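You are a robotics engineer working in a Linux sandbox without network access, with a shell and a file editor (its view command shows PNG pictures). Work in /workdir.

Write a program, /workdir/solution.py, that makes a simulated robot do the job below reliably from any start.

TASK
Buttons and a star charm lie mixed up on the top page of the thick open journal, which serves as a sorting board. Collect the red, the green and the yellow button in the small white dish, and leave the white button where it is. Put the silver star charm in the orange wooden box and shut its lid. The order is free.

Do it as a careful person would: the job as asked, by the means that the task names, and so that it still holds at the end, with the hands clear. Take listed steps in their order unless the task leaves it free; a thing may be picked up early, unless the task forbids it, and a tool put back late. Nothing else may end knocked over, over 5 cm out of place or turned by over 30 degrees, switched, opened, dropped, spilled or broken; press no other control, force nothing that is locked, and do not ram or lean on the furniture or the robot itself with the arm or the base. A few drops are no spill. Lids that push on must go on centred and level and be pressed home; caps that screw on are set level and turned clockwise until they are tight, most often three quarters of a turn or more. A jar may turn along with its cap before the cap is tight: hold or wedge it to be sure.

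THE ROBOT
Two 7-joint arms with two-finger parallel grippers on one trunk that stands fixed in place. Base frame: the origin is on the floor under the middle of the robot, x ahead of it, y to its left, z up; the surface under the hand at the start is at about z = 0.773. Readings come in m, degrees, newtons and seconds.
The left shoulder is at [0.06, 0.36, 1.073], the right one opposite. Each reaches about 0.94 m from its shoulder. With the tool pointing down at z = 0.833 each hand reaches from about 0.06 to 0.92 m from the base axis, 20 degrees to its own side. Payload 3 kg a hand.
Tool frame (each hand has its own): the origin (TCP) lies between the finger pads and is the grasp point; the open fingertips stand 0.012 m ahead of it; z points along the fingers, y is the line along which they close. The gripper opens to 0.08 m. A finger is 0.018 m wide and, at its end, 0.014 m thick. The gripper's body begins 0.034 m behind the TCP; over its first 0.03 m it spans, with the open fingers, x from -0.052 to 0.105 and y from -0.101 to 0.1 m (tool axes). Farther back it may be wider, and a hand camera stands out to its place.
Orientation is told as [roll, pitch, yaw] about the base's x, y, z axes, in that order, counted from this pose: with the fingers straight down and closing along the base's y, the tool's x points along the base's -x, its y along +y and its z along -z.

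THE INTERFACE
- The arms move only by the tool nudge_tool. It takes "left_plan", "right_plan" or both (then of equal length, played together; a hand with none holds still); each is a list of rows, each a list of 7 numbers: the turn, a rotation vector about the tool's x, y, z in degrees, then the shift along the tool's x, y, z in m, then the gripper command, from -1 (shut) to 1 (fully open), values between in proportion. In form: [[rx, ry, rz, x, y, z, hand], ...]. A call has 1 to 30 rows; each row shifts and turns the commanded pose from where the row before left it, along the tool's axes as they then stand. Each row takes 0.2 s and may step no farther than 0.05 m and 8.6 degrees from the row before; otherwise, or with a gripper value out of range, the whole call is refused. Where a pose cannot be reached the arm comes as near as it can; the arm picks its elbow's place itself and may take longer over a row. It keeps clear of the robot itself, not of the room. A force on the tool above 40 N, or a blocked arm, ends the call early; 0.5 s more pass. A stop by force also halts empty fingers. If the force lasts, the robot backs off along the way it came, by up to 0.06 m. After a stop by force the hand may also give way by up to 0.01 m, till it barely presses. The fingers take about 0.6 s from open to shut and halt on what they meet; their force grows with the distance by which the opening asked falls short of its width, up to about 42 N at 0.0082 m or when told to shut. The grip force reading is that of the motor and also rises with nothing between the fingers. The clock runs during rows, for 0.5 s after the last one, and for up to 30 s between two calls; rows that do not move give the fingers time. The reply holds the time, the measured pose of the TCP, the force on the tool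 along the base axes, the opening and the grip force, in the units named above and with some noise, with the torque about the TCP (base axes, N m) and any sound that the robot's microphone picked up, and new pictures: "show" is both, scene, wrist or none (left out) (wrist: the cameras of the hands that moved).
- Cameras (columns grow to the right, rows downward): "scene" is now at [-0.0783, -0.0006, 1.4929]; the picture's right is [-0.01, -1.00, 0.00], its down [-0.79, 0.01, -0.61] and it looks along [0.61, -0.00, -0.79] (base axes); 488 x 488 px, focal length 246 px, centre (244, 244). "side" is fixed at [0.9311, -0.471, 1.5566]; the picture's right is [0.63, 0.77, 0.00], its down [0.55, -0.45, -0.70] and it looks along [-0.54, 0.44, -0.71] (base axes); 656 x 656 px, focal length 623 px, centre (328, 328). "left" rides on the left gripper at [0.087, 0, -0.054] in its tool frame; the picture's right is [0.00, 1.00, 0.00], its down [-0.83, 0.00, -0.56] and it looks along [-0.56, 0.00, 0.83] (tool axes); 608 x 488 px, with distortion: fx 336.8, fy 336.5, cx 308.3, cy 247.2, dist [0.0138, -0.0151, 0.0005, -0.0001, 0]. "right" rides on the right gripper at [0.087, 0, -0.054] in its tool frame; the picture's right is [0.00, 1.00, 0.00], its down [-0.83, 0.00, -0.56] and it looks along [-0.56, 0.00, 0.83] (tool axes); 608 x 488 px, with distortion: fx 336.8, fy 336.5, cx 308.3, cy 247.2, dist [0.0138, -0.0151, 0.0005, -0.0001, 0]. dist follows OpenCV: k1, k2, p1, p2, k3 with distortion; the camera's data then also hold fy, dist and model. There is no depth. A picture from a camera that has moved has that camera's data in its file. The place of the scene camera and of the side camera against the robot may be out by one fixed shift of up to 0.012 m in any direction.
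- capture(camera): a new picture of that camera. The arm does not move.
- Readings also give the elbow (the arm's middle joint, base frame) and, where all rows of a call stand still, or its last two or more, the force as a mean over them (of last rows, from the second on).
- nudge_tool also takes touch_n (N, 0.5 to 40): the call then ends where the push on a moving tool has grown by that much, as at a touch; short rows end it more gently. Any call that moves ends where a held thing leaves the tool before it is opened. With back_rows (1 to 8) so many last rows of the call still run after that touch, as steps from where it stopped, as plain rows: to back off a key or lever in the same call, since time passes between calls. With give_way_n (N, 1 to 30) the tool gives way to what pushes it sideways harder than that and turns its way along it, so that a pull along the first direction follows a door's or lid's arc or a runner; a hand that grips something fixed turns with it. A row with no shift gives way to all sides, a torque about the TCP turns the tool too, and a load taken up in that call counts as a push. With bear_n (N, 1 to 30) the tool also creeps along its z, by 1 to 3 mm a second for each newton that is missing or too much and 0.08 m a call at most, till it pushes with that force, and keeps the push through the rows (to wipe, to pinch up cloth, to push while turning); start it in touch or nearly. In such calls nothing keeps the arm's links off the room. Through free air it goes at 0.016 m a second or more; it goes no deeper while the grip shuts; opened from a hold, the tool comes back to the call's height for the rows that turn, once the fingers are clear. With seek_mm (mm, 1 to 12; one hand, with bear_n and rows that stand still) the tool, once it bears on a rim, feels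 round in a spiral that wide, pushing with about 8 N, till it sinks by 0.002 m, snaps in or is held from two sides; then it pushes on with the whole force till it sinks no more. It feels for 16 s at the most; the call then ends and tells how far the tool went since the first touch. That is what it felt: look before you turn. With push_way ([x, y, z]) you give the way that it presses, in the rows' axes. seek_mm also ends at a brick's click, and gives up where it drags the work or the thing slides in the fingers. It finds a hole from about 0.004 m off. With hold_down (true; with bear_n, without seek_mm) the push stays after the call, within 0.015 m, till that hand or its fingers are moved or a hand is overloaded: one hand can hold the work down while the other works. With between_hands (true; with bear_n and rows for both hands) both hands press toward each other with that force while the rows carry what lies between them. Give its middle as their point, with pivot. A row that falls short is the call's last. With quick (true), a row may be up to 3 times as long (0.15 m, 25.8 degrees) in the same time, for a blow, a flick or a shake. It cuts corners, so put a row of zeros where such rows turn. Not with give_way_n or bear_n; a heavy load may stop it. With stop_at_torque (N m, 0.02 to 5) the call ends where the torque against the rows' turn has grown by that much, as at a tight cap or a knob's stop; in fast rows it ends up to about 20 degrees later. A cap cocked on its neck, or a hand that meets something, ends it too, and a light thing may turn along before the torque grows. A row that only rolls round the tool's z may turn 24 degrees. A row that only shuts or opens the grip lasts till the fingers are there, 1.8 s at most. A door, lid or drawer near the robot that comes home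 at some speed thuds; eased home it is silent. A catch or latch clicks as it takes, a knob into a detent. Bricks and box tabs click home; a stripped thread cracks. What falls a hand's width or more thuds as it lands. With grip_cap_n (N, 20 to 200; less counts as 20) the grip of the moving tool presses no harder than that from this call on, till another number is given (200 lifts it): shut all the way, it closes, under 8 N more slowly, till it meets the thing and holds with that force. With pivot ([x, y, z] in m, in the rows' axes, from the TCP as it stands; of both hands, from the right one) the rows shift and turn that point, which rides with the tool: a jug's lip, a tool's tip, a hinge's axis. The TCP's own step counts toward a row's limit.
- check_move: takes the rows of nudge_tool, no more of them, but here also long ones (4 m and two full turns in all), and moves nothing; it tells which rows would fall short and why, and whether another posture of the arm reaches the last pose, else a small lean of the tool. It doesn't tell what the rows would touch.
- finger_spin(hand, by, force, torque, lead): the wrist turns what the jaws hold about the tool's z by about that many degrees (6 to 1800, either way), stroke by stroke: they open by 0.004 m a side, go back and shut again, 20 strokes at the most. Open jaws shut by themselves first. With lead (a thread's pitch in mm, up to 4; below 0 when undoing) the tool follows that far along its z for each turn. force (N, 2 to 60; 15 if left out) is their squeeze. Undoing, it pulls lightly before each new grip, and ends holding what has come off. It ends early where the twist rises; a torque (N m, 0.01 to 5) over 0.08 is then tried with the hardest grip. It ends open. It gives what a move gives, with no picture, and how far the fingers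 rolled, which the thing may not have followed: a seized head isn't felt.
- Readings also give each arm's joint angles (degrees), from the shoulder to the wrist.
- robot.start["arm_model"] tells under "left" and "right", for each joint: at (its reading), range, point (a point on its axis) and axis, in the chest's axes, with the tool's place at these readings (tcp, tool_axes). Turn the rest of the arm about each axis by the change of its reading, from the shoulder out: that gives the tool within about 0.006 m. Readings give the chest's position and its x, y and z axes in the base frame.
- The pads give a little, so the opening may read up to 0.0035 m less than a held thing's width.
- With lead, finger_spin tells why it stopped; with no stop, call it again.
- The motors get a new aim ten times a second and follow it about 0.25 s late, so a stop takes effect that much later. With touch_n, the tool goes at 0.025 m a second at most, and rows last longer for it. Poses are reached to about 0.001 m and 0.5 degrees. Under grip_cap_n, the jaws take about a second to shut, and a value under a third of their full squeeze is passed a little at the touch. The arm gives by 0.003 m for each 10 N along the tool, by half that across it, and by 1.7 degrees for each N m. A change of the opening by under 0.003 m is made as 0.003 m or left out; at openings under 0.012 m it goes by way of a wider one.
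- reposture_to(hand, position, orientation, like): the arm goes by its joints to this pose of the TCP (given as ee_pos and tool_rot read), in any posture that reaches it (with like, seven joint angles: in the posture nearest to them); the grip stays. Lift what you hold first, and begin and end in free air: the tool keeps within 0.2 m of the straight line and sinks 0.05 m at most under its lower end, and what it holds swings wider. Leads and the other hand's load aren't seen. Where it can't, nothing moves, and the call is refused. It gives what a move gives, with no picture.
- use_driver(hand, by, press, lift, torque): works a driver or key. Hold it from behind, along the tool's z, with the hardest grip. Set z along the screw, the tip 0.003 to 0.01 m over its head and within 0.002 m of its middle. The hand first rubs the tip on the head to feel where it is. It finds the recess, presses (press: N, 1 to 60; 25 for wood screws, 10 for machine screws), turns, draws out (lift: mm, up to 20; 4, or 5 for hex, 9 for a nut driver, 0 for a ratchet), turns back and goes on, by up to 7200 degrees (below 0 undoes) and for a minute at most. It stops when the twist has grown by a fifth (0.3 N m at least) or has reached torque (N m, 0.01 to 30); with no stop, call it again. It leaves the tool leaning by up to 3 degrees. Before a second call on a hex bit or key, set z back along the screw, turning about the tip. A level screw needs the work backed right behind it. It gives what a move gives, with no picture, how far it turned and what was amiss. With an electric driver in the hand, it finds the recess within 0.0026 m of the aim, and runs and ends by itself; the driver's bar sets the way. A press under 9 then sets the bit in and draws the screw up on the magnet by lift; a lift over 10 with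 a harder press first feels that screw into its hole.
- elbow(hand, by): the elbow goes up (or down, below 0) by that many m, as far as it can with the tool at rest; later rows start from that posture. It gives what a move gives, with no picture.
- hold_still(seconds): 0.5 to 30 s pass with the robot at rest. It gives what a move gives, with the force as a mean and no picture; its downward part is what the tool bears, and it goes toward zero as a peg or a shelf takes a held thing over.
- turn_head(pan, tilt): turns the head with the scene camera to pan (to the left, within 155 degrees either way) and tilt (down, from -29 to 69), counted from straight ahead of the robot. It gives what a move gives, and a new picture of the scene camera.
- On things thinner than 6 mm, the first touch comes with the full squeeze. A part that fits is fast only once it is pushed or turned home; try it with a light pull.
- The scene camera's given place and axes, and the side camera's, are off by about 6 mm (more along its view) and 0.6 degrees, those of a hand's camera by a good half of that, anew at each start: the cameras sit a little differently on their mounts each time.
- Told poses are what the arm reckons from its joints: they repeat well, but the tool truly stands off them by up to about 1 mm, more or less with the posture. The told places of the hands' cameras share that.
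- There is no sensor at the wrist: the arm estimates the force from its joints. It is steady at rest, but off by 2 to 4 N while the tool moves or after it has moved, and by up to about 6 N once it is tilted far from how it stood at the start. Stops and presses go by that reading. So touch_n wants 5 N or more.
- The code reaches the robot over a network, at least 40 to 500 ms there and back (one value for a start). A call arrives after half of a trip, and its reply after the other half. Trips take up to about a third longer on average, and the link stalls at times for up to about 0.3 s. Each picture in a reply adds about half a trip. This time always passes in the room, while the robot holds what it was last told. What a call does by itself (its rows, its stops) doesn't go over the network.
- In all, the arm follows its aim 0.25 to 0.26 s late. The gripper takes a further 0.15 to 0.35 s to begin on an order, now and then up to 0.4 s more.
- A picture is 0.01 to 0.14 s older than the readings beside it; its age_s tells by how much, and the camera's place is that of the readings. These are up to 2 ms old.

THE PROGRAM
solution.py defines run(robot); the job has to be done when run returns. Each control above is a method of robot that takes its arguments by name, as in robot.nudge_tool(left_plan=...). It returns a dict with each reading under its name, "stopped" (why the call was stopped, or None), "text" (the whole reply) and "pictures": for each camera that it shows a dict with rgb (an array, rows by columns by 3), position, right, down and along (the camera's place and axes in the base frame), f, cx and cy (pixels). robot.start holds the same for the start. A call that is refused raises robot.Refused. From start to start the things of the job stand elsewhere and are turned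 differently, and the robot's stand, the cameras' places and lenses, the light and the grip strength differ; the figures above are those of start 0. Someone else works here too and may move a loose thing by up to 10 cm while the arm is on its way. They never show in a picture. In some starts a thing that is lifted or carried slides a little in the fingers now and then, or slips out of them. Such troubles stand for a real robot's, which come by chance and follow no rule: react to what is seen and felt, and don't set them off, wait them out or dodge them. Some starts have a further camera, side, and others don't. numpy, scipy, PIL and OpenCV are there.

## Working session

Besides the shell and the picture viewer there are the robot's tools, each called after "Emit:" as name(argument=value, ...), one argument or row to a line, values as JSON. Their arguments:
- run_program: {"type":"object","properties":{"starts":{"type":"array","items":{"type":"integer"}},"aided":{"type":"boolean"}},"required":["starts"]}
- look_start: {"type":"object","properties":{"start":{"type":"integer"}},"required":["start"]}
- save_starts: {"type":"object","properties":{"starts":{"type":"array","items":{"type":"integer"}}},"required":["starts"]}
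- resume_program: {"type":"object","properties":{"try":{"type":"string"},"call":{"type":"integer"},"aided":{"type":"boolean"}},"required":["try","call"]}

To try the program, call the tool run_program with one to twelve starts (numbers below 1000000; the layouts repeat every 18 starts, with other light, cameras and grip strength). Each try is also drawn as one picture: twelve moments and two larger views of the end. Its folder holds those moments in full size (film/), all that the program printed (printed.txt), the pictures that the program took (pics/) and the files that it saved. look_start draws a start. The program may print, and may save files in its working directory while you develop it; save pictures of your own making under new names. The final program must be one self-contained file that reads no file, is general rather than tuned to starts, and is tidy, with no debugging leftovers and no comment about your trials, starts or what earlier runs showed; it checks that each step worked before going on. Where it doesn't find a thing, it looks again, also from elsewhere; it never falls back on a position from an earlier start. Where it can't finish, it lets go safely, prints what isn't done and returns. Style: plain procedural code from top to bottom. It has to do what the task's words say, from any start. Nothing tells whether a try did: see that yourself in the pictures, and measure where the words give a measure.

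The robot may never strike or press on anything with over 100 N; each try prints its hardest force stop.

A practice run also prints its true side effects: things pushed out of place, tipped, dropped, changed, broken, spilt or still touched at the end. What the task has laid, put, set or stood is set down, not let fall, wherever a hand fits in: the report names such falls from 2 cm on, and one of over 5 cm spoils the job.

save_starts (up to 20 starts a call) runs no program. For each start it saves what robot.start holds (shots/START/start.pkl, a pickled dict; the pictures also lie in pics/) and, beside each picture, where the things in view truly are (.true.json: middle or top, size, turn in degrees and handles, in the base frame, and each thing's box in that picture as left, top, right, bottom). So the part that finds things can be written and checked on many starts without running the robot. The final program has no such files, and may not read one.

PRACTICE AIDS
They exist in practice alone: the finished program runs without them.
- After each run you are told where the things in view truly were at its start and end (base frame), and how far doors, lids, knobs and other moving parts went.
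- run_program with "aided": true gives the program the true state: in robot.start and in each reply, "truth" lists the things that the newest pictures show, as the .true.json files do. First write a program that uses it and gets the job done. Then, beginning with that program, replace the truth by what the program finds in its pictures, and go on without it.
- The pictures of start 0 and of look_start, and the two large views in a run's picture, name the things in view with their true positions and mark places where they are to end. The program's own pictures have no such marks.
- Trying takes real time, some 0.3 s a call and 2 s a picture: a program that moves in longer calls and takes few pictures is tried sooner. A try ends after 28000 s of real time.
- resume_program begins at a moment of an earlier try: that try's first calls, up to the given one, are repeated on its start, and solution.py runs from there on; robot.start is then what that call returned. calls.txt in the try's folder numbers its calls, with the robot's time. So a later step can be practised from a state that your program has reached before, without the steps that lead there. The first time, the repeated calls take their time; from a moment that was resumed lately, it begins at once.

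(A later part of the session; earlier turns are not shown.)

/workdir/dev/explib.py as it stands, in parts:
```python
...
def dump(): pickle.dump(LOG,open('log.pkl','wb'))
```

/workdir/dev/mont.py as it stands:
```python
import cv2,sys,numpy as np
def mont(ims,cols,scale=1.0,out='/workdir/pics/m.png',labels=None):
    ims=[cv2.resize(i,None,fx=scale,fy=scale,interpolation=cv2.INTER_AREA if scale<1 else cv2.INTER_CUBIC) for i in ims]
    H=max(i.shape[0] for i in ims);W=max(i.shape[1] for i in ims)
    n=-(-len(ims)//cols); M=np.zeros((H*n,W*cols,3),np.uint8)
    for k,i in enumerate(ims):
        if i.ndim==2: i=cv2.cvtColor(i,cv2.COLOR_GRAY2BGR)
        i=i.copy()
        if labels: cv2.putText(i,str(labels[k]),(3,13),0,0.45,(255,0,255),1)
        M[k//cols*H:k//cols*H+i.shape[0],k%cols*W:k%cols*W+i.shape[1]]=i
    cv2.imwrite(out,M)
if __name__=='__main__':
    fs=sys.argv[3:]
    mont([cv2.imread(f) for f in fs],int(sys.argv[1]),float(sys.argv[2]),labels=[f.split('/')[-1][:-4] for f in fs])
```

Emit:
run_program(
  starts=[4,16,3,10],
  aided=true,
)

```text
start 4: the program ran to its end; ended at 49 s after 22 calls; force stops 0; side effects: none; picture: runs/003_start4/film.png
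truly, at the start (base frame, m): star charm middle [0.72, -0.012, 0.824], turned -90.0 degrees; wooden trinket box middle [0.471, 0.144, 0.774], turned -167.0 degrees; trinket box lid middle [0.483, 0.095, 0.821], turned to 110.0 degrees (shut 0.0, open 110.0); button middle [0.717, -0.074, 0.824], turned -90.0 degrees; trinket dish middle [0.467, -0.061, 0.773], turned -174.0 degrees; button middle [0.774, -0.058, 0.824], turned -90.0 degrees; button middle [0.832, -0.042, 0.824], turned -90.0 degrees; eraser middle [0.62, 0.35, 0.766], turned -70.0 degrees; sailing boat chipboard shape middle [0.648, -0.217, 0.775], turned -90.0 degrees; seahorse chipboard shape middle [0.66, -0.151, 0.775], turned -90.0 degrees; lighthouse chipboard shape middle [0.662, -0.18, 0.775], turned -90.0 degrees; kelp chipboard shape middle [0.65, -0.261, 0.775], turned -90.0 degrees; star charm middle [0.496, 0.158, 0.765], turned -158.0 degrees; blank hang tag middle [0.635, 0.48, 0.761], turned -88.0 degrees; star charm middle [0.44, 0.144, 0.765], turned -118.0 degrees; starfish sticker middle [0.671, -0.342, 0.774], its own corners [[0.651, -0.316, 0.774], [0.651, -0.368, 0.774], [0.701, -0.368, 0.774], [0.701, -0.317, 0.774]], 100% lying open
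truly, at the end (base frame, m): star charm middle [0.72, -0.012, 0.824], turned -90.0 degrees; wooden trinket box middle [0.471, 0.144, 0.774], turned -167.0 degrees; trinket box lid middle [0.483, 0.095, 0.821], turned to 110.0 degrees (shut 0.0, open 110.0); button middle [0.717, -0.074, 0.824], turned -90.0 degrees; trinket dish middle [0.467, -0.061, 0.773], turned -174.0 degrees; button middle [0.774, -0.058, 0.824], turned -90.0 degrees; button middle [0.832, -0.042, 0.824], turned -90.0 degrees; star charm middle [0.44, 0.144, 0.765], turned -118.0 degrees; star charm middle [0.496, 0.158, 0.765], turned -158.0 degrees; journal cover middle [0.736, 0.09, 0.81], turned to 190.0 degrees (shut 0.0, open 190.0); eraser middle [0.62, 0.35, 0.766], turned -70.0 degrees; first journal insert middle [0.764, -0.023, 0.817], turned to -0.0 degrees (shut 0.0, open 180.0); second journal insert middle [0.766, -0.024, 0.806], turned to -0.0 degrees (shut 0.0, open 175.0); third journal insert middle [0.768, -0.026, 0.794], turned to -0.0 degrees (shut 0.0, open 160.0); button middle [0.797, 0.01, 0.824], turned -90.0 degrees; journal middle [0.76, -0.027, 0.78], turned -90.0 degrees
truly, parts that move: trinket box lid turns from 0 (shut) to 110 (open) degrees: 110 at the start, 110 to 110 on the way, 110 at the end; journal cover turns from 0 (shut) to 190 (open) degrees: 190 at the start, 190 to 190 on the way, 190 at the end; first journal insert turns from 0 (shut) to 180 (open) degrees: -0 at the start, -0 to -0 on the way, -0 at the end; second journal insert turns from 0 (shut) to 175 (open) degrees: -0 at the start, -0 to -0 on the way, -0 at the end; third journal insert turns from 0 (shut) to 160 (open) degrees: -0 at the start, -0 to -0 on the way, -0 at the end
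x', 'centre': [0.471, 0.144, 0.774], 'size': [0.1, 0.07, 0.028], 'yaw': -167.0, 'tilt': 0, 'foot_top_z': [0.76, 0.788]}, {'name': 'trinket box lid', 'centre': [0.483, 0.095, 0.821], 'handles': [[0.497, 0.085, 0.857]], 'moves': 'turns', 'axis': [0.97, 0.23, 0.0], 'pivot': [0.479, 0.109, 0.788], 'now': 110.0, 'shut_open': [0.0, 110.0]}, {'name': 'button', 'centre': [0.717, -0.074, 0.824], 'size': [0.022, 0.021, 0.004], 'yaw': -90.0, 'tilt': 0, 'foot_top_z': [0.822, 0.826]}, {'name': 'trinket dish', 'centre': [0.467, -0.061, 0.773], 'size': [0.1, 0.098, 0.025], 'yaw': -174.0, 'tilt': 0, 'foot_top_z': [0.76, 0.785]}, {'name': 'button', 'centre': [0.774, -0.058, 0.824], 'size': [0.022, 0.021, 0.004], 'yaw': -90.0, 'tilt': 0, 'foot_top_z': [0.822, 0.826]}, {'name': 'button', 'centre': [0.832, -0.042, 0.824], 'size': [0.022, 0.021, 0.004], 'yaw': -90.0, 'tilt': 0, 'foot_top_z': [0.822, 0.826]}, {'name': 'star charm', 'centre': [0.44, 0.144, 0.765], 'size': [0.022, 0.023, 0.003], 'yaw': -118.0, 'tilt': 0, 'foot_top_z': [0.764, 0.767]}, {'name': 'star charm', 'centre': [0.496, 0.158, 0.765], 'size': [0.022, 0.023, 0.003], 'yaw': -158.0, 'tilt': 0, 'foot_top_z': [0.764, 0.767]}, {'name': 'journal cover', 'centre': [0.736, 0.09, 0.81], 'handles': [[0.722, 0.145, 0.8]], 'moves': 'turns', 'axis': [-0.96, -0.27, 0.0], 'pivot': [0.747, 0.033, 0.824], 'now': 190.0, 'shut_open': [0.0, 190.0]}, {'name': 'eraser', 'centre': [0.62, 0.35, 0.766], 'size': [0.062, 0.022, 0.012], 'yaw': -70.0, 'tilt': 0, 'foot_top_z': [0.76, 0.772]}, {'name': 'first journal insert', 'centre': [0.764, -0.023, 0.817], 'handles': [[0.781, -0.082, 0.819]], 'moves': 'turns', 'axis': [-0.96, -0.27, 0.0], 'pivot': [0.747, 0.033, 0.812], 'now': -0.0, 'shut_open': [0.0, 180.0]}, {'name': 'second journal insert', 'centre':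 [0.766, -0.024, 0.806], 'handles': [[0.782, -0.084, 0.808]], 'moves': 'turns', 'axis': [-0.96, -0.27, 0.0], 'pivot': [0.747, 0.033, 0.8], 'now': -0.0, 'shut_open': [0.0, 175.0]}, {'name': 'third journal insert', 'centre': [0.768, -0.026, 0.794], 'handles': [[0.785, -0.089, 0.796]], 'moves': 'turns', 'axis': [-0.96, -0.27, 0.0], 'pivot': [0.747, 0.033, 0.788], 'now': -0.0, 'shut_open': [0.0, 160.0]}, {'name': 'button', 'centre': [0.797, 0.01, 0.824], 'size': [0.022, 0.021, 0.004], 'yaw': -90.0, 'tilt': 0, 'foot_top_z': [0.822, 0.826]}, {'name': 'journal', 'centre': [0.76, -0.027, 0.78], 'size': [0.17, 0.224, 0.014], 'yaw': -90.0, 'tilt': 0, 'foot_top_z': [0.773, 0.787]}], 'pictures': {}}

start 16: the program ran to its end; ended at 51 s after 23 calls; force stops 0; side effects: none; picture: runs/003_start16/film.png
truly, at the start (base frame, m): star charm middle [0.72, 0.038, 0.824], turned -90.0 degrees; wooden trinket box middle [0.422, 0.343, 0.774], turned 81.0 degrees; trinket box lid middle [0.373, 0.351, 0.821], turned to 110.0 degrees (shut 0.0, open 110.0); button middle [0.717, -0.024, 0.824], turned -90.0 degrees; trinket dish middle [0.386, -0.088, 0.773], turned -8.0 degrees; button middle [0.774, -0.008, 0.824], turned -90.0 degrees; button middle [0.832, 0.008, 0.824], turned -90.0 degrees; star charm middle [0.434, 0.371, 0.765], turned 130.0 degrees; star charm middle [0.425, 0.314, 0.765], turned 90.0 degrees; eraser middle [0.62, 0.4, 0.766], turned -70.0 degrees; sailing boat chipboard shape middle [0.648, -0.167, 0.775], turned -90.0 degrees; seahorse chipboard shape middle [0.66, -0.101, 0.775], turned -90.0 degrees; lighthouse chipboard shape middle [0.662, -0.13, 0.775], turned -90.0 degrees; kelp chipboard shape middle [0.65, -0.21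, 0.775], turned -90.0 degrees; blank hang tag middle [0.635, 0.53, 0.761], turned -88.0 degrees; first journal insert middle [0.764, 0.027, 0.817], turned to -0.0 degrees (shut 0.0, open 180.0)
truly, at the end (base frame, m): star charm middle [0.72, 0.038, 0.824], turned -90.0 degrees; wooden trinket box middle [0.422, 0.343, 0.774], turned 81.0 degrees; trinket box lid middle [0.373, 0.351, 0.821], turned to 110.0 degrees (shut 0.0, open 110.0); button middle [0.717, -0.024, 0.824], turned -90.0 degrees; trinket dish middle [0.386, -0.088, 0.773], turned -8.0 degrees; button middle [0.774, -0.008, 0.824], turned -90.0 degrees; button middle [0.832, 0.008, 0.824], turned -90.0 degrees; star charm middle [0.425, 0.314, 0.765], turned 90.0 degrees; star charm middle [0.434, 0.371, 0.765], turned 130.0 degrees; eraser middle [0.62, 0.4, 0.766], turned -70.0 degrees; journal cover middle [0.736, 0.14, 0.81], turned to 190.0 degrees (shut 0.0, open 190.0); bone folder middle [0.65, -0.57, 0.776], turned -78.0 degrees; glue cap middle [0.762, -0.41, 0.935], turned 162.0 degrees; kelp sticker middle [0.643, -0.354, 0.774], its own corners [[0.629, -0.325, 0.774], [0.629, -0.382, 0.774], [0.657, -0.382, 0.774], [0.657, -0.325, 0.774]], 100% lying open
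truly, parts that move: trinket box lid turns from 0 (shut) to 110 (open) degrees: 110 at the start, 110 to 110 on the way, 110 at the end; first journal insert turns from 0 (shut) to 180 (open) degrees: -0 at the start, -0 to -0 on the way, -0 at the end; journal cover turns from 0 (shut) to 190 (open) degrees: 190 at the start, 190 to 190 on the way, 190 at the end; second journal insert turns from 0 (shut) to 175 (open) degrees: -0 at the start, -0 to -0 on the way, -0 at the end; third journal insert turns from 0 (shut) to 160 (open) degrees: -0 at the start, -0 to -0 on the way, -0 at the end
ilt': 0, 'foot_top_z': [0.822, 0.825]}, {'name': 'wooden trinket box', 'centre': [0.422, 0.343, 0.774], 'size': [0.1, 0.07, 0.028], 'yaw': 81.0, 'tilt': 0, 'foot_top_z': [0.76, 0.788]}, {'name': 'trinket box lid', 'centre': [0.373, 0.351, 0.821], 'handles': [[0.358, 0.341, 0.857]], 'moves': 'turns', 'axis': [-0.16, -0.99, 0.0], 'pivot': [0.387, 0.349, 0.788], 'now': 110.0, 'shut_open': [0.0, 110.0]}, {'name': 'button', 'centre': [0.717, -0.024, 0.824], 'size': [0.022, 0.021, 0.004], 'yaw': -90.0, 'tilt': 0, 'foot_top_z': [0.822, 0.826]}, {'name': 'trinket dish', 'centre': [0.386, -0.088, 0.773], 'size': [0.1, 0.098, 0.025], 'yaw': -8.0, 'tilt': 0, 'foot_top_z': [0.76, 0.785]}, {'name': 'button', 'centre': [0.774, -0.008, 0.824], 'size': [0.022, 0.021, 0.004], 'yaw': -90.0, 'tilt': 0, 'foot_top_z': [0.822, 0.826]}, {'name': 'button', 'centre': [0.832, 0.008, 0.824], 'size': [0.022, 0.021, 0.004], 'yaw': -90.0, 'tilt': 0, 'foot_top_z': [0.822, 0.826]}, {'name': 'star charm', 'centre': [0.425, 0.314, 0.765], 'size': [0.022, 0.023, 0.003], 'yaw': 90.0, 'tilt': 0, 'foot_top_z': [0.764, 0.767]}, {'name': 'star charm', 'centre': [0.434, 0.371, 0.765], 'size': [0.022, 0.023, 0.003], 'yaw':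 130.0, 'tilt': 0, 'foot_top_z': [0.764, 0.767]}, {'name': 'eraser', 'centre': [0.62, 0.4, 0.766], 'size': [0.062, 0.022, 0.012], 'yaw': -70.0, 'tilt': 0, 'foot_top_z': [0.76, 0.772]}, {'name': 'blank hang tag', 'centre': [0.635, 0.53, 0.761], 'size': [0.11, 0.06, 0.002], 'yaw': -88.0, 'tilt': 0, 'foot_top_z': [0.76, 0.762]}, {'name': 'blank hang tag', 'centre': [0.715, 0.53, 0.761], 'size': [0.11, 0.06, 0.002], 'yaw': -94.0, 'tilt': 0, 'foot_top_z': [0.76, 0.762]}, {'name': 'journal cover', 'centre': [0.736, 0.14, 0.81], 'handles': [[0.722, 0.195, 0.8]], 'moves': 'turns', 'axis': [-0.96, -0.27, 0.0], 'pivot': [0.747, 0.083, 0.824], 'now': 190.0, 'shut_open': [0.0, 190.0]}, {'name': 'blank hang tag', 'centre': [0.79, 0.53, 0.761], 'size': [0.11, 0.06, 0.002], 'yaw': -87.0, 'tilt': 0, 'foot_top_z': [0.76, 0.762]}, {'name': 'bone folder', 'centre': [0.65, -0.57, 0.776], 'size': [0.151, 0.02, 0.006], 'yaw': -78.0, 'tilt': 0, 'foot_top_z': [0.773, 0.779]}, {'name': 'kelp sticker', 'centre': [0.643, -0.354, 0.774], 'corners': [[0.657, -0.382, 0.774], [0.657, -0.325, 0.774], [0.629, -0.325, 0.774], [0.629, -0.382, 0.774]], 'top_z': 0.774, 'own_corners': [[0.629, -0.325, 0.774], [0.629, -0.382, 0.774], [0.657, -0.382, 0.774], [0.657, -0.325, 0.774]], 'lies_open': 1.0}], 'pictures': {}}

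start 3: the program ran to its end; ended at 49 s after 23 calls; force stops 0; side effects: none; picture: runs/003_start3/film.png
truly, at the start (base frame, m): star charm middle [0.67, -0.012, 0.824], turned -90.0 degrees; wooden trinket box middle [0.416, 0.17, 0.774], turned 30.0 degrees; trinket box lid middle [0.391, 0.213, 0.821], turned to 110.0 degrees (shut 0.0, open 110.0); button middle [0.667, -0.074, 0.824], turned -90.0 degrees; trinket dish middle [0.454, -0.349, 0.773], turned -138.0 degrees; button middle [0.724, -0.058, 0.824], turned -90.0 degrees; button middle [0.782, -0.042, 0.824], turned -90.0 degrees; eraser middle [0.57, 0.35, 0.766], turned -70.0 degrees; star charm middle [0.445, 0.179, 0.765], turned 79.0 degrees; sailing boat chipboard shape middle [0.598, -0.217, 0.775], turned -90.0 degrees; glue cap middle [0.712, -0.46, 0.935], turned 162.0 degrees; kelp chipboard shape middle [0.6, -0.26, 0.775], turned -90.0 degrees; lighthouse chipboard shape middle [0.612, -0.18, 0.775], turned -90.0 degrees; star charm middle [0.396, 0.149, 0.765], turned 39.0 degrees; seahorse chipboard shape middle [0.61, -0.151, 0.775], turned -90.0 degrees; journal cover middle [0.686, 0.09, 0.81], turned to 190.0 degrees (shut 0.0, open 190.0)
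truly, at the end (base frame, m): star charm middle [0.67, -0.012, 0.824], turned -90.0 degrees; wooden trinket box middle [0.416, 0.17, 0.774], turned 30.0 degrees; trinket box lid middle [0.391, 0.213, 0.821], turned to 110.0 degrees (shut 0.0, open 110.0); button middle [0.667, -0.074, 0.824], turned -90.0 degrees; trinket dish middle [0.454, -0.349, 0.773], turned -138.0 degrees; button middle [0.724, -0.058, 0.824], turned -90.0 degrees; button middle [0.782, -0.042, 0.824], turned -90.0 degrees; star charm middle [0.396, 0.149, 0.765], turned 39.0 degrees; star charm middle [0.445, 0.179, 0.765], turned 79.0 degrees; eraser middle [0.57, 0.35, 0.766], turned -70.0 degrees; journal cover middle [0.686, 0.09, 0.81], turned to 190.0 degrees (shut 0.0, open 190.0); first journal insert middle [0.714, -0.023, 0.817], turned to -0.0 degrees (shut 0.0, open 180.0); second journal insert middle [0.716, -0.023, 0.806], turned to -0.0 degrees (shut 0.0, open 175.0); third journal insert middle [0.718, -0.026, 0.794], turned to -0.0 degrees (shut 0.0, open 160.0); button middle [0.747, 0.01, 0.824], turned -90.0 degrees; blank hang tag middle [0.585, 0.48, 0.761], turned -88.0 degrees
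truly, parts that move: trinket box lid turns from 0 (shut) to 110 (open) degrees: 110 at the start, 110 to 110 on the way, 110 at the end; journal cover turns from 0 (shut) to 190 (open) degrees: 190 at the start, 190 to 190 on the way, 190 at the end; first journal insert turns from 0 (shut) to 180 (open) degrees: -0 at the start, -0 to -0 on the way, -0 at the end; second journal insert turns from 0 (shut) to 175 (open) degrees: -0 at the start, -0 to -0 on the way, -0 at the end; third journal insert turns from 0 (shut) to 160 (open) degrees: -0 at the start, -0 to -0 on the way, -0 at the end
x', 'centre': [0.416, 0.17, 0.774], 'size': [0.1, 0.07, 0.028], 'yaw': 30.0, 'tilt': 0, 'foot_top_z': [0.76, 0.788]}, {'name': 'trinket box lid', 'centre': [0.391, 0.213, 0.821], 'handles': [[0.374, 0.219, 0.857]], 'moves': 'turns', 'axis': [-0.87, -0.5, 0.0], 'pivot': [0.398, 0.201, 0.788], 'now': 110.0, 'shut_open': [0.0, 110.0]}, {'name': 'button', 'centre': [0.667, -0.074, 0.824], 'size': [0.022, 0.021, 0.004], 'yaw': -90.0, 'tilt': 0, 'foot_top_z': [0.822, 0.826]}, {'name': 'trinket dish', 'centre': [0.454, -0.349, 0.773], 'size': [0.1, 0.098, 0.025], 'yaw': -138.0, 'tilt': 0, 'foot_top_z': [0.76, 0.785]}, {'name': 'button', 'centre': [0.724, -0.058, 0.824], 'size': [0.022, 0.021, 0.004], 'yaw': -90.0, 'tilt': 0, 'foot_top_z': [0.822, 0.826]}, {'name': 'button', 'centre': [0.782, -0.042, 0.824], 'size': [0.022, 0.021, 0.004], 'yaw': -90.0, 'tilt': 0, 'foot_top_z': [0.822, 0.826]}, {'name': 'star charm', 'centre': [0.396, 0.149, 0.765], 'size': [0.022, 0.023, 0.003], 'yaw': 39.0, 'tilt': 0, 'foot_top_z': [0.764, 0.767]}, {'name': 'star charm', 'centre': [0.445, 0.179, 0.765], 'size': [0.022, 0.023, 0.003], 'yaw': 79.0, 'tilt': 0, 'foot_top_z': [0.764, 0.767]}, {'name': 'eraser',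 'centre': [0.57, 0.35, 0.766], 'size': [0.062, 0.022, 0.012], 'yaw': -70.0, 'tilt': 0, 'foot_top_z': [0.76, 0.772]}, {'name': 'journal cover', 'centre': [0.686, 0.09, 0.81], 'handles': [[0.672, 0.145, 0.8]], 'moves': 'turns', 'axis': [-0.96, -0.27, 0.0], 'pivot': [0.697, 0.033, 0.824], 'now': 190.0, 'shut_open': [0.0, 190.0]}, {'name': 'first journal insert', 'centre': [0.714, -0.023, 0.817], 'handles': [[0.731, -0.082, 0.819]], 'moves': 'turns', 'axis': [-0.96, -0.27, 0.0], 'pivot': [0.697, 0.033, 0.812], 'now': -0.0, 'shut_open': [0.0, 180.0]}, {'name': 'second journal insert', 'centre': [0.716, -0.023, 0.806], 'handles': [[0.732, -0.084, 0.808]], 'moves': 'turns', 'axis': [-0.96, -0.27, 0.0], 'pivot': [0.697, 0.033, 0.8], 'now': -0.0, 'shut_open': [0.0, 175.0]}, {'name': 'third journal insert', 'centre': [0.718, -0.026, 0.794], 'handles': [[0.735, -0.089, 0.796]], 'moves': 'turns', 'axis': [-0.96, -0.27, 0.0], 'pivot': [0.697, 0.033, 0.788], 'now': -0.0, 'shut_open': [0.0, 160.0]}, {'name': 'button', 'centre': [0.747, 0.01, 0.824], 'size': [0.022, 0.021, 0.004], 'yaw': -90.0, 'tilt': 0, 'foot_top_z': [0.822, 0.826]}, {'name': 'blank hang tag', 'centre': [0.585, 0.48, 0.761], 'size': [0.11, 0.06, 0.002], 'yaw': -88.0, 'tilt': 0, 'foot_top_z': [0.76, 0.762]}], 'pictures': {}}

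start 10: the program ran to its end; ended at 53 s after 22 calls; force stops 0; side effects: none; picture: runs/003_start10/film.png
truly, at the start (base frame, m): star charm middle [0.62, -0.062, 0.824], turned -90.0 degrees; wooden trinket box middle [0.425, 0.032, 0.774], turned 81.0 degrees; trinket box lid middle [0.376, 0.04, 0.821], turned to 110.0 degrees (shut 0.0, open 110.0); button middle [0.617, -0.124, 0.824], turned -90.0 degrees; trinket dish middle [0.439, -0.098, 0.773], turned -176.0 degrees; button middle [0.674, -0.108, 0.824], turned -90.0 degrees; button middle [0.732, -0.092, 0.824], turned -90.0 degrees; eraser middle [0.52, 0.3, 0.766], turned -70.0 degrees; journal cover middle [0.636, 0.04, 0.81], turned to 190.0 degrees (shut 0.0, open 190.0); glue cap middle [0.662, -0.51, 0.935], turned 162.0 degrees; ink pad lid middle [0.8, 0.33, 0.777], turned -90.0 degrees; ink pad middle [0.8, 0.33, 0.769], turned -90.0 degrees; blank hang tag middle [0.615, 0.43, 0.761], turned -94.0 degrees; sailing boat chipboard shape middle [0.548, -0.267, 0.775], turned -90.0 degrees; blank hang tag middle [0.69, 0.43, 0.761], turned -87.0 degrees; lighthouse chipboard shape middle [0.562, -0.23, 0.775], turned -90.0 degrees
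truly, at the end (base frame, m): star charm middle [0.62, -0.062, 0.824], turned -90.0 degrees; wooden trinket box middle [0.425, 0.032, 0.774], turned 81.0 degrees; trinket box lid middle [0.376, 0.04, 0.821], turned to 110.0 degrees (shut 0.0, open 110.0); button middle [0.617, -0.124, 0.824], turned -90.0 degrees; trinket dish middle [0.439, -0.098, 0.773], turned -176.0 degrees; button middle [0.674, -0.108, 0.824], turned -90.0 degrees; button middle [0.732, -0.092, 0.824], turned -90.0 degrees; star charm middle [0.437, 0.06, 0.765], turned 130.0 degrees; star charm middle [0.428, 0.003, 0.765], turned 90.0 degrees; journal cover middle [0.636, 0.04, 0.81], turned to 190.0 degrees (shut 0.0, open 190.0); first journal insert middle [0.664, -0.073, 0.817], turned to -0.0 degrees (shut 0.0, open 180.0); second journal insert middle [0.666, -0.074, 0.806], turned to -0.0 degrees (shut 0.0, open 175.0); third journal insert middle [0.668, -0.076, 0.794], turned to -0.0 degrees (shut 0.0, open 160.0); journal middle [0.66, -0.077, 0.78], turned -90.0 degrees; button middle [0.697, -0.04, 0.824], turned -90.0 degrees; seahorse chipboard shape middle [0.56, -0.201, 0.775], turned -90.0 degrees
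truly, parts that move: trinket box lid turns from 0 (shut) to 110 (open) degrees: 110 at the start, 110 to 110 on the way, 110 at the end; journal cover turns from 0 (shut) to 190 (open) degrees: 190 at the start, 190 to 190 on the way, 190 at the end; first journal insert turns from 0 (shut) to 180 (open) degrees: -0 at the start, -0 to -0 on the way, -0 at the end; second journal insert turns from 0 (shut) to 175 (open) degrees: -0 at the start, -0 to -0 on the way, -0 at the end; third journal insert turns from 0 (shut) to 160 (open) degrees: -0 at the start, -0 to -0 on the way, -0 at the end
, 0.032, 0.774], 'size': [0.1, 0.07, 0.028], 'yaw': 81.0, 'tilt': 0, 'foot_top_z': [0.76, 0.788]}, {'name': 'trinket box lid', 'centre': [0.376, 0.04, 0.821], 'handles': [[0.361, 0.03, 0.857]], 'moves': 'turns', 'axis': [-0.16, -0.99, 0.0], 'pivot': [0.39, 0.038, 0.788], 'now': 110.0, 'shut_open': [0.0, 110.0]}, {'name': 'button', 'centre': [0.617, -0.124, 0.824], 'size': [0.022, 0.021, 0.004], 'yaw': -90.0, 'tilt': 0, 'foot_top_z': [0.822, 0.826]}, {'name': 'trinket dish', 'centre': [0.439, -0.098, 0.773], 'size': [0.1, 0.098, 0.025], 'yaw': -176.0, 'tilt': 0, 'foot_top_z': [0.76, 0.785]}, {'name': 'button', 'centre': [0.674, -0.108, 0.824], 'size': [0.022, 0.021, 0.004], 'yaw': -90.0, 'tilt': 0, 'foot_top_z': [0.822, 0.826]}, {'name': 'button', 'centre': [0.732, -0.092, 0.824], 'size': [0.022, 0.021, 0.004], 'yaw': -90.0, 'tilt': 0, 'foot_top_z': [0.822, 0.826]}, {'name': 'star charm', 'centre': [0.437, 0.06, 0.765], 'size': [0.022, 0.023, 0.003], 'yaw': 130.0, 'tilt': 0, 'foot_top_z': [0.764, 0.767]}, {'name': 'star charm', 'centre': [0.428, 0.003, 0.765], 'size': [0.022, 0.023, 0.003], 'yaw': 90.0, 'tilt': 0, 'foot_top_z': [0.764, 0.767]}, {'name': 'journal cover', 'centre':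 [0.636, 0.04, 0.81], 'handles': [[0.622, 0.095, 0.8]], 'moves': 'turns', 'axis': [-0.96, -0.27, 0.0], 'pivot': [0.647, -0.017, 0.824], 'now': 190.0, 'shut_open': [0.0, 190.0]}, {'name': 'first journal insert', 'centre': [0.664, -0.073, 0.817], 'handles': [[0.681, -0.132, 0.819]], 'moves': 'turns', 'axis': [-0.96, -0.27, 0.0], 'pivot': [0.647, -0.017, 0.812], 'now': -0.0, 'shut_open': [0.0, 180.0]}, {'name': 'second journal insert', 'centre': [0.666, -0.074, 0.806], 'handles': [[0.682, -0.134, 0.808]], 'moves': 'turns', 'axis': [-0.96, -0.27, 0.0], 'pivot': [0.647, -0.017, 0.8], 'now': -0.0, 'shut_open': [0.0, 175.0]}, {'name': 'third journal insert', 'centre': [0.668, -0.076, 0.794], 'handles': [[0.685, -0.139, 0.796]], 'moves': 'turns', 'axis': [-0.96, -0.27, 0.0], 'pivot': [0.647, -0.017, 0.788], 'now': -0.0, 'shut_open': [0.0, 160.0]}, {'name': 'journal', 'centre': [0.66, -0.077, 0.78], 'size': [0.17, 0.224, 0.014], 'yaw': -90.0, 'tilt': 0, 'foot_top_z': [0.773, 0.787]}, {'name': 'button', 'centre': [0.697, -0.04, 0.824], 'size': [0.022, 0.021, 0.004], 'yaw': -90.0, 'tilt': 0, 'foot_top_z': [0.822, 0.826]}, {'name': 'seahorse chipboard shape', 'centre': [0.56, -0.201, 0.775], 'size': [0.029, 0.071, 0.001], 'yaw': -90.0, 'tilt': 0, 'foot_top_z': [0.774, 0.775]}], 'pictures': {}}
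```

```bash
cd /workdir
grep -v "joints allow" runs/003_start16/printed.txt | grep -A1 aim | grep -v '^--' | cut -c1-130 | sed -n '13,18p;35,42p'; grep "^{" runs/003_start16/printed.txt | python3 -c "
import sys
for l in sys.stdin:
    i=l.find(\"'truth'\"); print(l[:min(i,900)])"
python3 dev/mont.py 4 0.6 $(ls runs/003_start16/pics/*_right.png runs/003_start16/pics/*_left.png | grep -v 000_ | head -16)
```

```text
  aim [ 0.717 -0.024  0.932] 205.48638780324464 [0. 0.]
flip_high t 19.5 p [0.7171, -0.0243, 0.9319] rot [-0.2, -0.1, -154.3] F [-0.3, -0.8, -0.7] w 0.04 0.1 stop None
  aim [0.832 0.008 0.912] 205.48638780324464 [18.95643831  9.03622966]
yel_high t 21.2 p [0.8316, 0.008, 0.9115] rot [-0.3, 21.0, -154.8] F [0.8, -0.5, -0.8] w 0.04 0.0 stop None
  aim [0.832 0.008 0.862] 205.48638780324464 [18.95643831  9.03622966]
yel_hover t 22.5 p [0.8322, 0.0086, 0.8628] rot [0.2, 21.0, -154.1] F [-1.6, -1.2, 0.6] w 0.04 0.1 stop None
  aim [0.72  0.038 0.952] -72 [0. 0.]
up t 45.0 p [0.7201, 0.0381, 0.9513] rot [-0.2, -0.1, -72.1] F [-0.2, 1.4, -1.3] w 0.0363 0.1 stop None
  aim [0.422 0.343 0.964] -189.00000000000003 [0. 0.]
box_high t 49.2 p [0.4208, 0.342, 0.9657] rot [-0.4, 0.0, 171.1] F [0.8, -0.8, -0.2] w 0.0223 0.1 stop None
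  aim [0.422 0.343 0.899] -189.00000000000003 [0. 0.]
box_hover t 50.5 p [0.4221, 0.3426, 0.8992] rot [0.2, -0.2, 171.2] F [1.0, 1.0, -0.3] w 0.0223 0.1 stop None
{'stopped': None, 'text': 'left hand would fall short: row 2 (row 2: the arm is stretched; short by 0.459 m and 0.0 degrees; no clear posture reaches the last pose from here)', 'left hand would fall short': 'row 2 (row 2: the arm is stretched; short by 0.459 m and 0.0 degrees; no clear posture reaches the last pose from here)', 
{'stopped': None, 'text': 'every row is in reach', 'every row is in reach': '', 
```

View /workdir/pics/m.png

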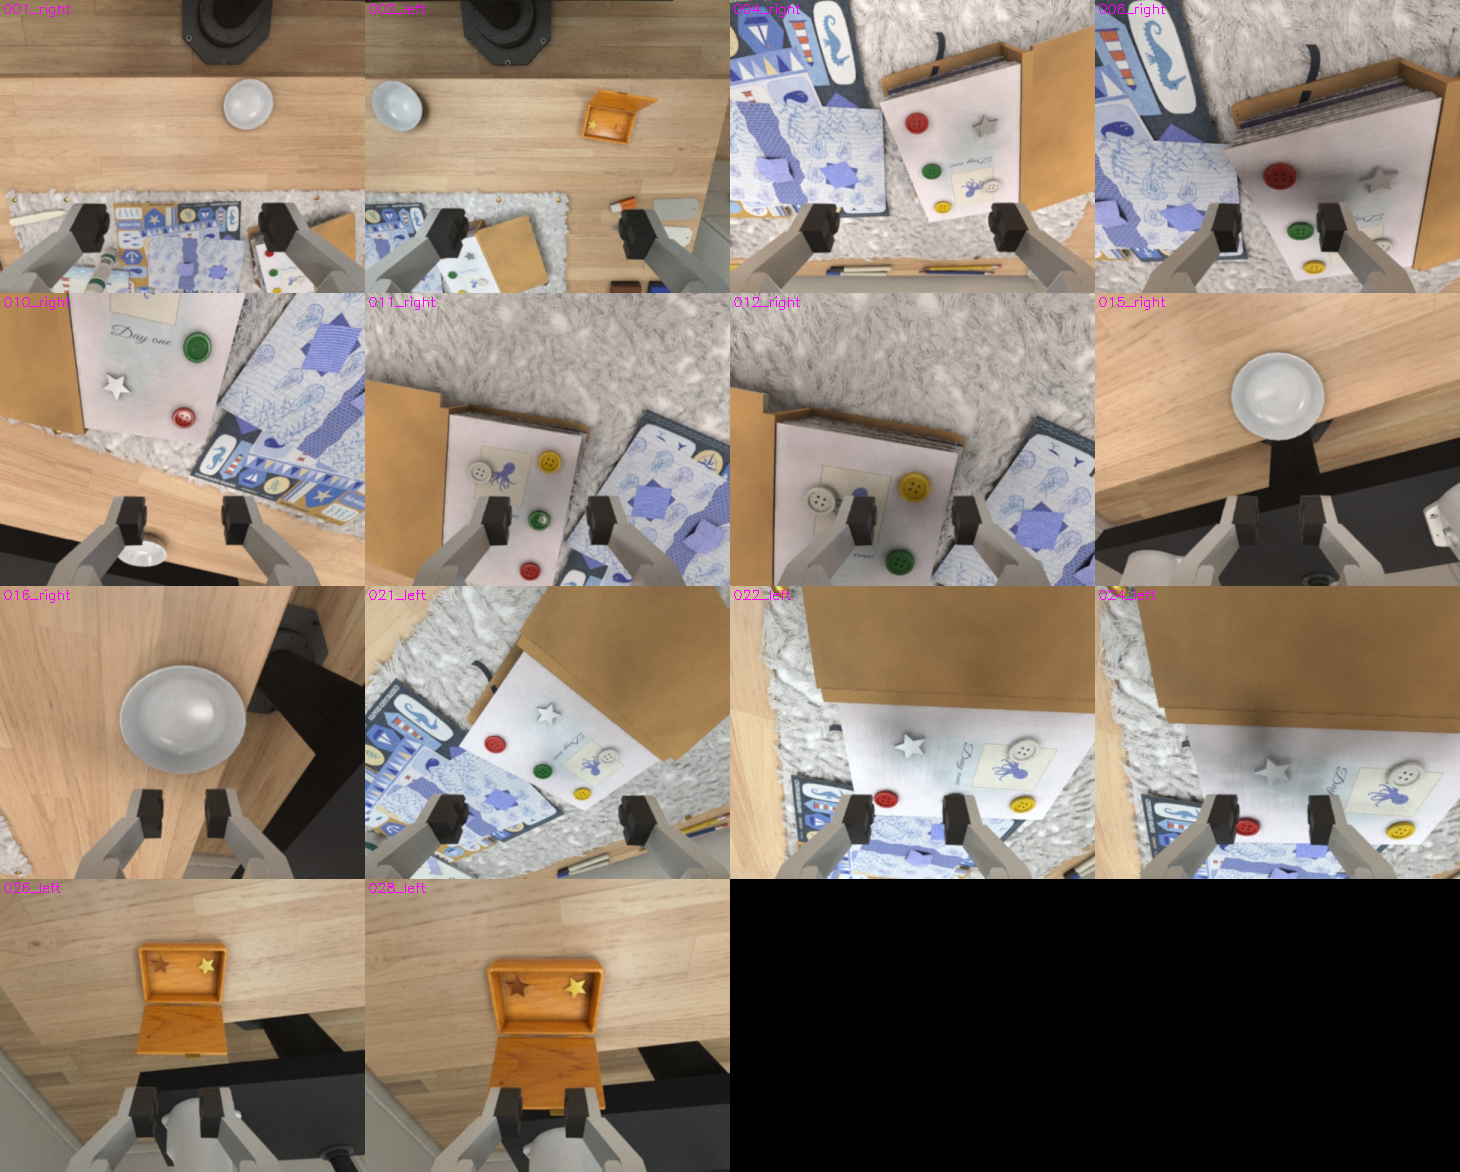

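```bash
cd /workdir; cat > dev/cal.py <<'E'
import pickle,glob,cv2,numpy as np
from scipy.spatial.transform import Rotation as Rot
from scipy.optimize import least_squares
from scipy.ndimage import map_coordinates
R0=np.diag([-1.,1,-1])
def toolpose(r,h): return np.array(r[h+'_ee_pos']),Rot.from_euler('xyz',r[h+'_tool_rot'],degrees=True).as_matrix()@R0
def axes(p): return np.array([p['right'],p['down'],p['along']])
def pix(p,c):
    x,y=c[...,0]/c[...,2],c[...,1]/c[...,2]; k1,k2,p1,p2,k3=p['dist']; r=x*x+y*y; s=1+r*(k1+r*(k2+r*k3))
    return np.stack([p['f']*(x*s+2*p1*x*y+p2*(r+2*x*x))+p['cx'],p['fy']*(y*s+p1*(r+2*y*y)+2*p2*x*y)+p['cy']],-1)
def samp(im,uv): return map_coordinates(im,[uv[...,1],uv[...,0]],order=1,mode='nearest')
def segs(g,w):
    a,z0,z1,t1,t2=g; out=[]
    for s in(-1,1):
        P=lambda x,y,z:np.array([x,s*(w/2+y),z])
        for p,q,n in[(P(a,.001,z1),P(a,t1-.001,z1),6),(P(a,t1,z1-.001),P(a,t1,z0+.002),10),(P(a-.003,t2,z0),P(-a+.002,t2,z0),8),(P(-a,t2-.001,z0),P(-a,.002,z0),6)]:
            d=(q-p)/np.linalg.norm(q-p)*1e-4*s
            for t in np.linspace(0,1,n): out.append((p+(q-p)*t,p+(q-p)*t+d))
    return np.array(out)
def outline(p,mount,g,w,q):
    t0,A0=mount
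    c=(segs(g,w)-t0)@A0.T
    c=Rot.from_rotvec(q[3:6]).apply((c-q[:3]).reshape(-1,3)).reshape(c.shape)
    uv=pix(p,c); t=uv[:,1]-uv[:,0]; t/=np.linalg.norm(t,axis=1)[:,None]
    return uv[:,0],np.stack([t[:,1],-t[:,0]],1)
def mount(r,h):
    P,R=toolpose(r,h); p=r['pictures'][h]
    return R.T@(p['position']-P),axes(p)@R
G=np.array([.0088,-.0055,.012,.0092,.0078])
def targets(p,m,g,w,q,reach):
    im=cv2.GaussianBlur(p['rgb'].astype(np.float32).mean(2),(0,0),.7)
    uv,n=outline(p,m,g,w,q); o=np.arange(-reach,reach+.01,.25)
    at=uv[:,None]+o[None,:,None]*n[:,None]
    gr=samp(im,at+.7*n[:,None])-samp(im,at-.7*n[:,None])
    k=gr.argmax(1); return uv+o[k][:,None]*n,n
def coarse(p,m,g,w):
    im=np.log(cv2.GaussianBlur(p['rgb'].astype(np.float32).mean(2),(0,0),1.5)+10); best=(-9,)
    s=np.mgrid[-36:37:2,-36:37:2].reshape(2,-1).T
    for dz in np.arange(-.015,.0151,.0015):
        uv,n=outline(p,m,g,w,np.array([0,0,dz,0,0,0])); at=uv[None]+s[:,None]
        sc=np.minimum(samp(im,at+2*n)-samp(im,at-2*n),.5).mean(1); k=sc.argmax()
        if sc[k]>best[0]: best=(sc[k],np.array([-s[k,0]*(.093-dz)/p['f'],-s[k,1]*(.093-dz)/p['f'],dz,0,0,0]))
    return best
def fitpad(p,m,g,w):
    sc,q=coarse(p,m,g,w)
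    for reach in(4,2.5):
        T,n=targets(p,m,g,w,q,reach)
        f=lambda v:((outline(p,m,g,w,np.r_[v[:3],0,0,v[3]])[0]-T)*n).sum(1)
        s=least_squares(f,q[[0,1,2,5]],x_scale=[1e-3]*3+[1e-2],loss='soft_l1',f_scale=.4); q=np.r_[s.x[:3],0,0,s.x[3]]
    return q,sc,np.median(abs(s.fun)),T,n
if __name__=='__main__':
    np.set_printoptions(precision=2,suppress=True,linewidth=160)
    D=[]
    for f in sorted(glob.glob('runs/003_start*/log.pkl')):
        L=pickle.load(open(f,'rb'))
        for h in('left','right'):
            m=mount(L[0][1],h); V=[]
            for tag,r in L[:-1]:
                if h in r['pictures']:
                    p=r['pictures'][h]; w=r[h+'_gripper_width']
                    q,sc,res,T,n=fitpad(p,m,G,w); V.append((p,w,T,n,q,sc,res))
            Q=np.array([v[4] for v in V])
            print(f,h,m[0]*1e3,'q',np.median(Q,0)*1e3,'sd',Q.std(0)[[0,1,2,5]]*1e3,'sc',min(v[5] for v in V).round(2),np.mean([v[6] for v in V]).round(2))
            D.append((f,h,m,V))
    pickle.dump(D,open('dev/padD.pkl','wb'))
E
python3 dev/cal.py
```

```text
runs/003_start10/log.pkl left [ 86.2  -0.1 -53.8] q [1.9  0.53 0.1  0.   0.   0.51] sd [ 0.69  0.9   0.45 18.97] sc 0.33 0.87
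runs/003_start10/log.pkl right [ 87.3   -0.05 -53.5 ] q [2.43 4.74 4.82 0.   0.   0.3 ] sd [0.07 0.61 0.18 1.87] sc 0.37 0.66
runs/003_start16/log.pkl left [ 86.9   0.2 -54. ] q [ 3.31 -0.5  -1.61  0.    0.    7.65] sd [ 0.46  0.7   0.09 11.82] sc 0.36 0.65
runs/003_start16/log.pkl right [ 86.11  -0.45 -53.85] q [ 1.25  1.59 -3.    0.    0.   -4.24] sd [0.27 0.19 0.09 7.16] sc 0.36 0.51
runs/003_start3/log.pkl left [ 86.31   0.   -54.15] q [ 3.68 -0.22  8.4   0.    0.    6.91] sd [0.15 0.28 0.08 4.45] sc 0.3 0.58
runs/003_start3/log.pkl right [ 87.3  -0.3 -53.4] q [ 0.02  3.    2.7   0.    0.   -0.28] sd [ 0.81  0.29  0.2  21.97] sc 0.37 0.6
runs/003_start4/log.pkl left [ 86.31   0.51 -54.15] q [0.86 1.37 4.72 0.   0.   0.4 ] sd [0.36 0.22 0.18 9.9 ] sc 0.37 0.58
runs/003_start4/log.pkl right [ 87.3  -0.7 -53.4] q [-2.49  2.01 -0.8   0.    0.    5.07] sd [0.43 0.49 0.22 9.88] sc 0.33 0.47
```

```bash
cd /workdir; cat > dev/ba.py <<'E'
import sys; sys.path.insert(0,'dev')
from cal import *
np.set_printoptions(precision=2,suppress=True,linewidth=160)
D=pickle.load(open('dev/padD.pkl','rb'))
sift=cv2.SIFT_create(3000,contrastThreshold=0.02); out=[]
def K(p): return np.array([[p['f'],0,p['cx']],[0,p['fy'],p['cy']],[0,0,1]])
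for f,h,m,V in D:
    F=[]
    for v in V:
        p=v[0]; g=cv2.cvtColor(p['rgb'],cv2.COLOR_RGB2GRAY); mk=np.full(g.shape,255,np.uint8); mk[330:]=0
        k,d=sift.detectAndCompute(g,mk); uv=np.array([x.pt for x in k])
        n=cv2.undistortPoints(uv[:,None],K(p),p['dist'])[:,0]; F.append((np.c_[n,np.ones(len(n))],d))
    M=[]
    def rays(i,n,q):
        p=V[i][0]; A=axes(p); return p['position']+q[:3]@A, Rot.from_rotvec(q[3:6]).inv().apply(n)@A
    def resid(q,i,j,a,b):
        o1,d1=rays(i,a,q);o2,d2=rays(j,b,q); c=np.cross(d1,d2); c/=np.linalg.norm(c,axis=1)[:,None]
        return c@(o2-o1)
    for i in range(len(V)):
        for j in range(i):
            if len(F[i][0])<10 or len(F[j][0])<10: continue
            mm=[a for a,b in cv2.BFMatcher().knnMatch(F[i][1],F[j][1],k=2) if a.distance<.7*b.distance]
            if len(mm)<8: continue
            a=F[i][0][[x.queryIdx for x in mm]];b=F[j][0][[x.trainIdx for x in mm]]
            ok=abs(resid(np.zeros(6),i,j,a,b))<.012
            if ok.sum()>=8: M.append((i,j,a[ok][:60],b[ok][:60]))
    s=least_squares(lambda q:np.concatenate([resid(q,*x) for x in M]+[q[3:]*.02])*1e3,np.zeros(6),x_scale=[1e-3]*3+[5e-3]*3,loss='cauchy',f_scale=.3)
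    # tip edge point seen by pads vs. by BA, in camera frame
    Q=np.median([v[4] for v in V],0); tip=(np.array([.0088,0,.012])-m[0])@m[1].T
    c1=Rot.from_rotvec(Q[3:]).apply(tip-Q[:3]); true=(Rot.from_rotvec(s.x[3:]).inv().apply(c1)+s.x[:3])@m[1]+m[0]
    print(f[9:16],h,len(M),'t',s.x[:3]*1e3,'r',np.degrees(s.x[3:]),'med',np.median(abs(s.fun)).round(2),'tip in tool',true*1e3)
    out.append(s.x)
pickle.dump(out,open('dev/ba.pkl','wb'))
E
python3 dev/ba.py
```

```text
start10 left 4 t [  2.09   8.64 -11.07] r [-0.03  0.12 -0.87] med 0.25 tip in tool [ 8.45 -0.45 -1.75]
start10 right 13 t [1.75 4.46 3.1 ] r [-0.06 -0.23  0.19] med 0.23 tip in tool [10.06 -0.24 10.83]
start16 left 6 t [ 3.04  0.21 -6.55] r [0.47 0.02 0.54] med 0.27 tip in tool [10.45 -0.25  6.84]
start16 right 10 t [ 0.71  3.02 -5.23] r [ 0.13 -0.14 -0.05] med 0.24 tip in tool [ 8.71 -0.2   9.19]
start3/ left 4 t [4.04 2.93 3.04] r [ 0.31 -0.2   0.17] med 0.26 tip in tool [8.9  0.57 5.42]
start3/ right 16 t [-0.49  1.93  2.15] r [-0.16 -0.16  0.07] med 0.27 tip in tool [10.17 -0.2  12.37]
start4/ left 8 t [ 1.89 -1.37  7.36] r [ 0.41  0.15 -0.05] med 0.26 tip in tool [ 9.14  0.75 15.19]
start4/ right 11 t [-2.08  3.12 -2.93] r [-0.35  0.45  0.13] med 0.22 tip in tool [ 9.48 -0.44 10.1 ]
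```

```bash
cd /workdir; cat > dev/geo.py <<'E'
import sys; sys.path.insert(0,'dev')
import cal
from cal import *
np.set_printoptions(precision=2,suppress=True,linewidth=160)
D=pickle.load(open('dev/padD.pkl','rb')); B=pickle.load(open('dev/ba.pkl','rb'))
def gg(v): return np.array([v[0],v[1],.012,v[2],v[3]])
g=np.array([.0088,-.0055,.0092,.0078]); Q=np.array([np.median([v[4] for v in V],0) for f,h,m,V in D])
for it in range(3):
    TT=[[targets(v[0],m,gg(g),v[1],Q[k],3) for v in V] for k,(f,h,m,V) in enumerate(D)]
    def res(x):
        g=gg(x[:4]); o=[]
        for k,(f,h,m,V) in enumerate(D):
            q=x[4+4*k:8+4*k]; q=np.r_[q[:3],B[k][3:5],q[3]]
            for v,(T,n) in zip(V,TT[k]): o.append(((outline(v[0],m,g,v[1],q)[0]-T)*n).sum(1))
        return np.concatenate(o)
    s=least_squares(res,np.r_[g,Q[:,[0,1,2,5]].ravel()],x_scale=1e-3,loss='soft_l1',f_scale=.3)
    g=s.x[:4]; Q[:,[0,1,2,5]]=s.x[4:].reshape(-1,4); Q[:,3:5]=np.array(B)[:,3:5]
    print(g*1e3,np.median(abs(s.fun)))
print(np.median(s.fun.reshape(-1,60),0))
for k,(f,h,m,V) in enumerate(D): print(h,Q[k,:3]*1e3,np.degrees(Q[k,5]).round(2),'ba',B[k][:3]*1e3,np.degrees(B[k][5]).round(2),'diff tool',(B[k][:3]-Q[k,:3])@m[1]*1e3)
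E
python3 dev/geo.py
```

```text
[ 8.31 -5.71  9.36  7.95] 0.2528835187237476
[ 8.3  -5.6   9.36  7.95] 0.25213366278643334
[ 8.3  -5.26  9.36  7.95] 0.2549189137549857
[-0.68 -0.12 -0.83  0.11  1.99  0.91  2.91  0.26 -0.   -0.   -0.01 -0.01 -0.01 -0.01 -0.01 -0.01  0.    0.   -0.01 -0.03 -0.01 -0.   -0.    0.   -0.21 -0.06
 -0.02 -0.    0.21  0.28 -1.15 -0.29 -0.19  0.09  0.29  0.36  2.73  0.48 -0.02  0.01 -0.19 -0.19 -0.02 -0.21 -0.05 -0.25  0.02 -0.   -0.    0.02  0.    0.
 -0.01 -0.01 -0.27 -0.12 -0.06  0.01  0.02  0.22]
left [2.15 0.72 0.26] -0.08 ba [  2.09   8.64 -11.07] -0.87 diff tool [ -0.18  -0.06 -13.82]
right [1.89 4.64 4.92] 0.25 ba [1.75 4.46 3.1 ] 0.19 diff tool [ 1.17 -0.14 -1.4 ]
left [ 3.4  -1.4  -1.09] 0.43 ba [ 3.04  0.21 -6.55] 0.54 diff tool [ 1.74 -0.35 -5.42]
right [ 0.95  1.3  -2.75] -0.14 ba [ 0.71  3.02 -5.23] -0.05 diff tool [-0.03 -0.24 -3.02]
left [ 3.52 -0.74  8.73] 0.15 ba [4.04 2.93 3.04] 0.17 diff tool [ 0.18  0.52 -6.77]
right [-0.29  3.15  2.82] -0.01 ba [-0.49  1.93  2.15] 0.07 diff tool [ 1.39 -0.2   0.13]
left [1.08 0.67 5.11] 0.1 ba [ 1.89 -1.37  7.36] -0.05 diff tool [0.42 0.82 3.  ]
right [-1.55  2.42 -1.04] 0.26 ba [-2.08  3.12 -2.93] 0.13 diff tool [ 0.49 -0.53 -1.95]
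```

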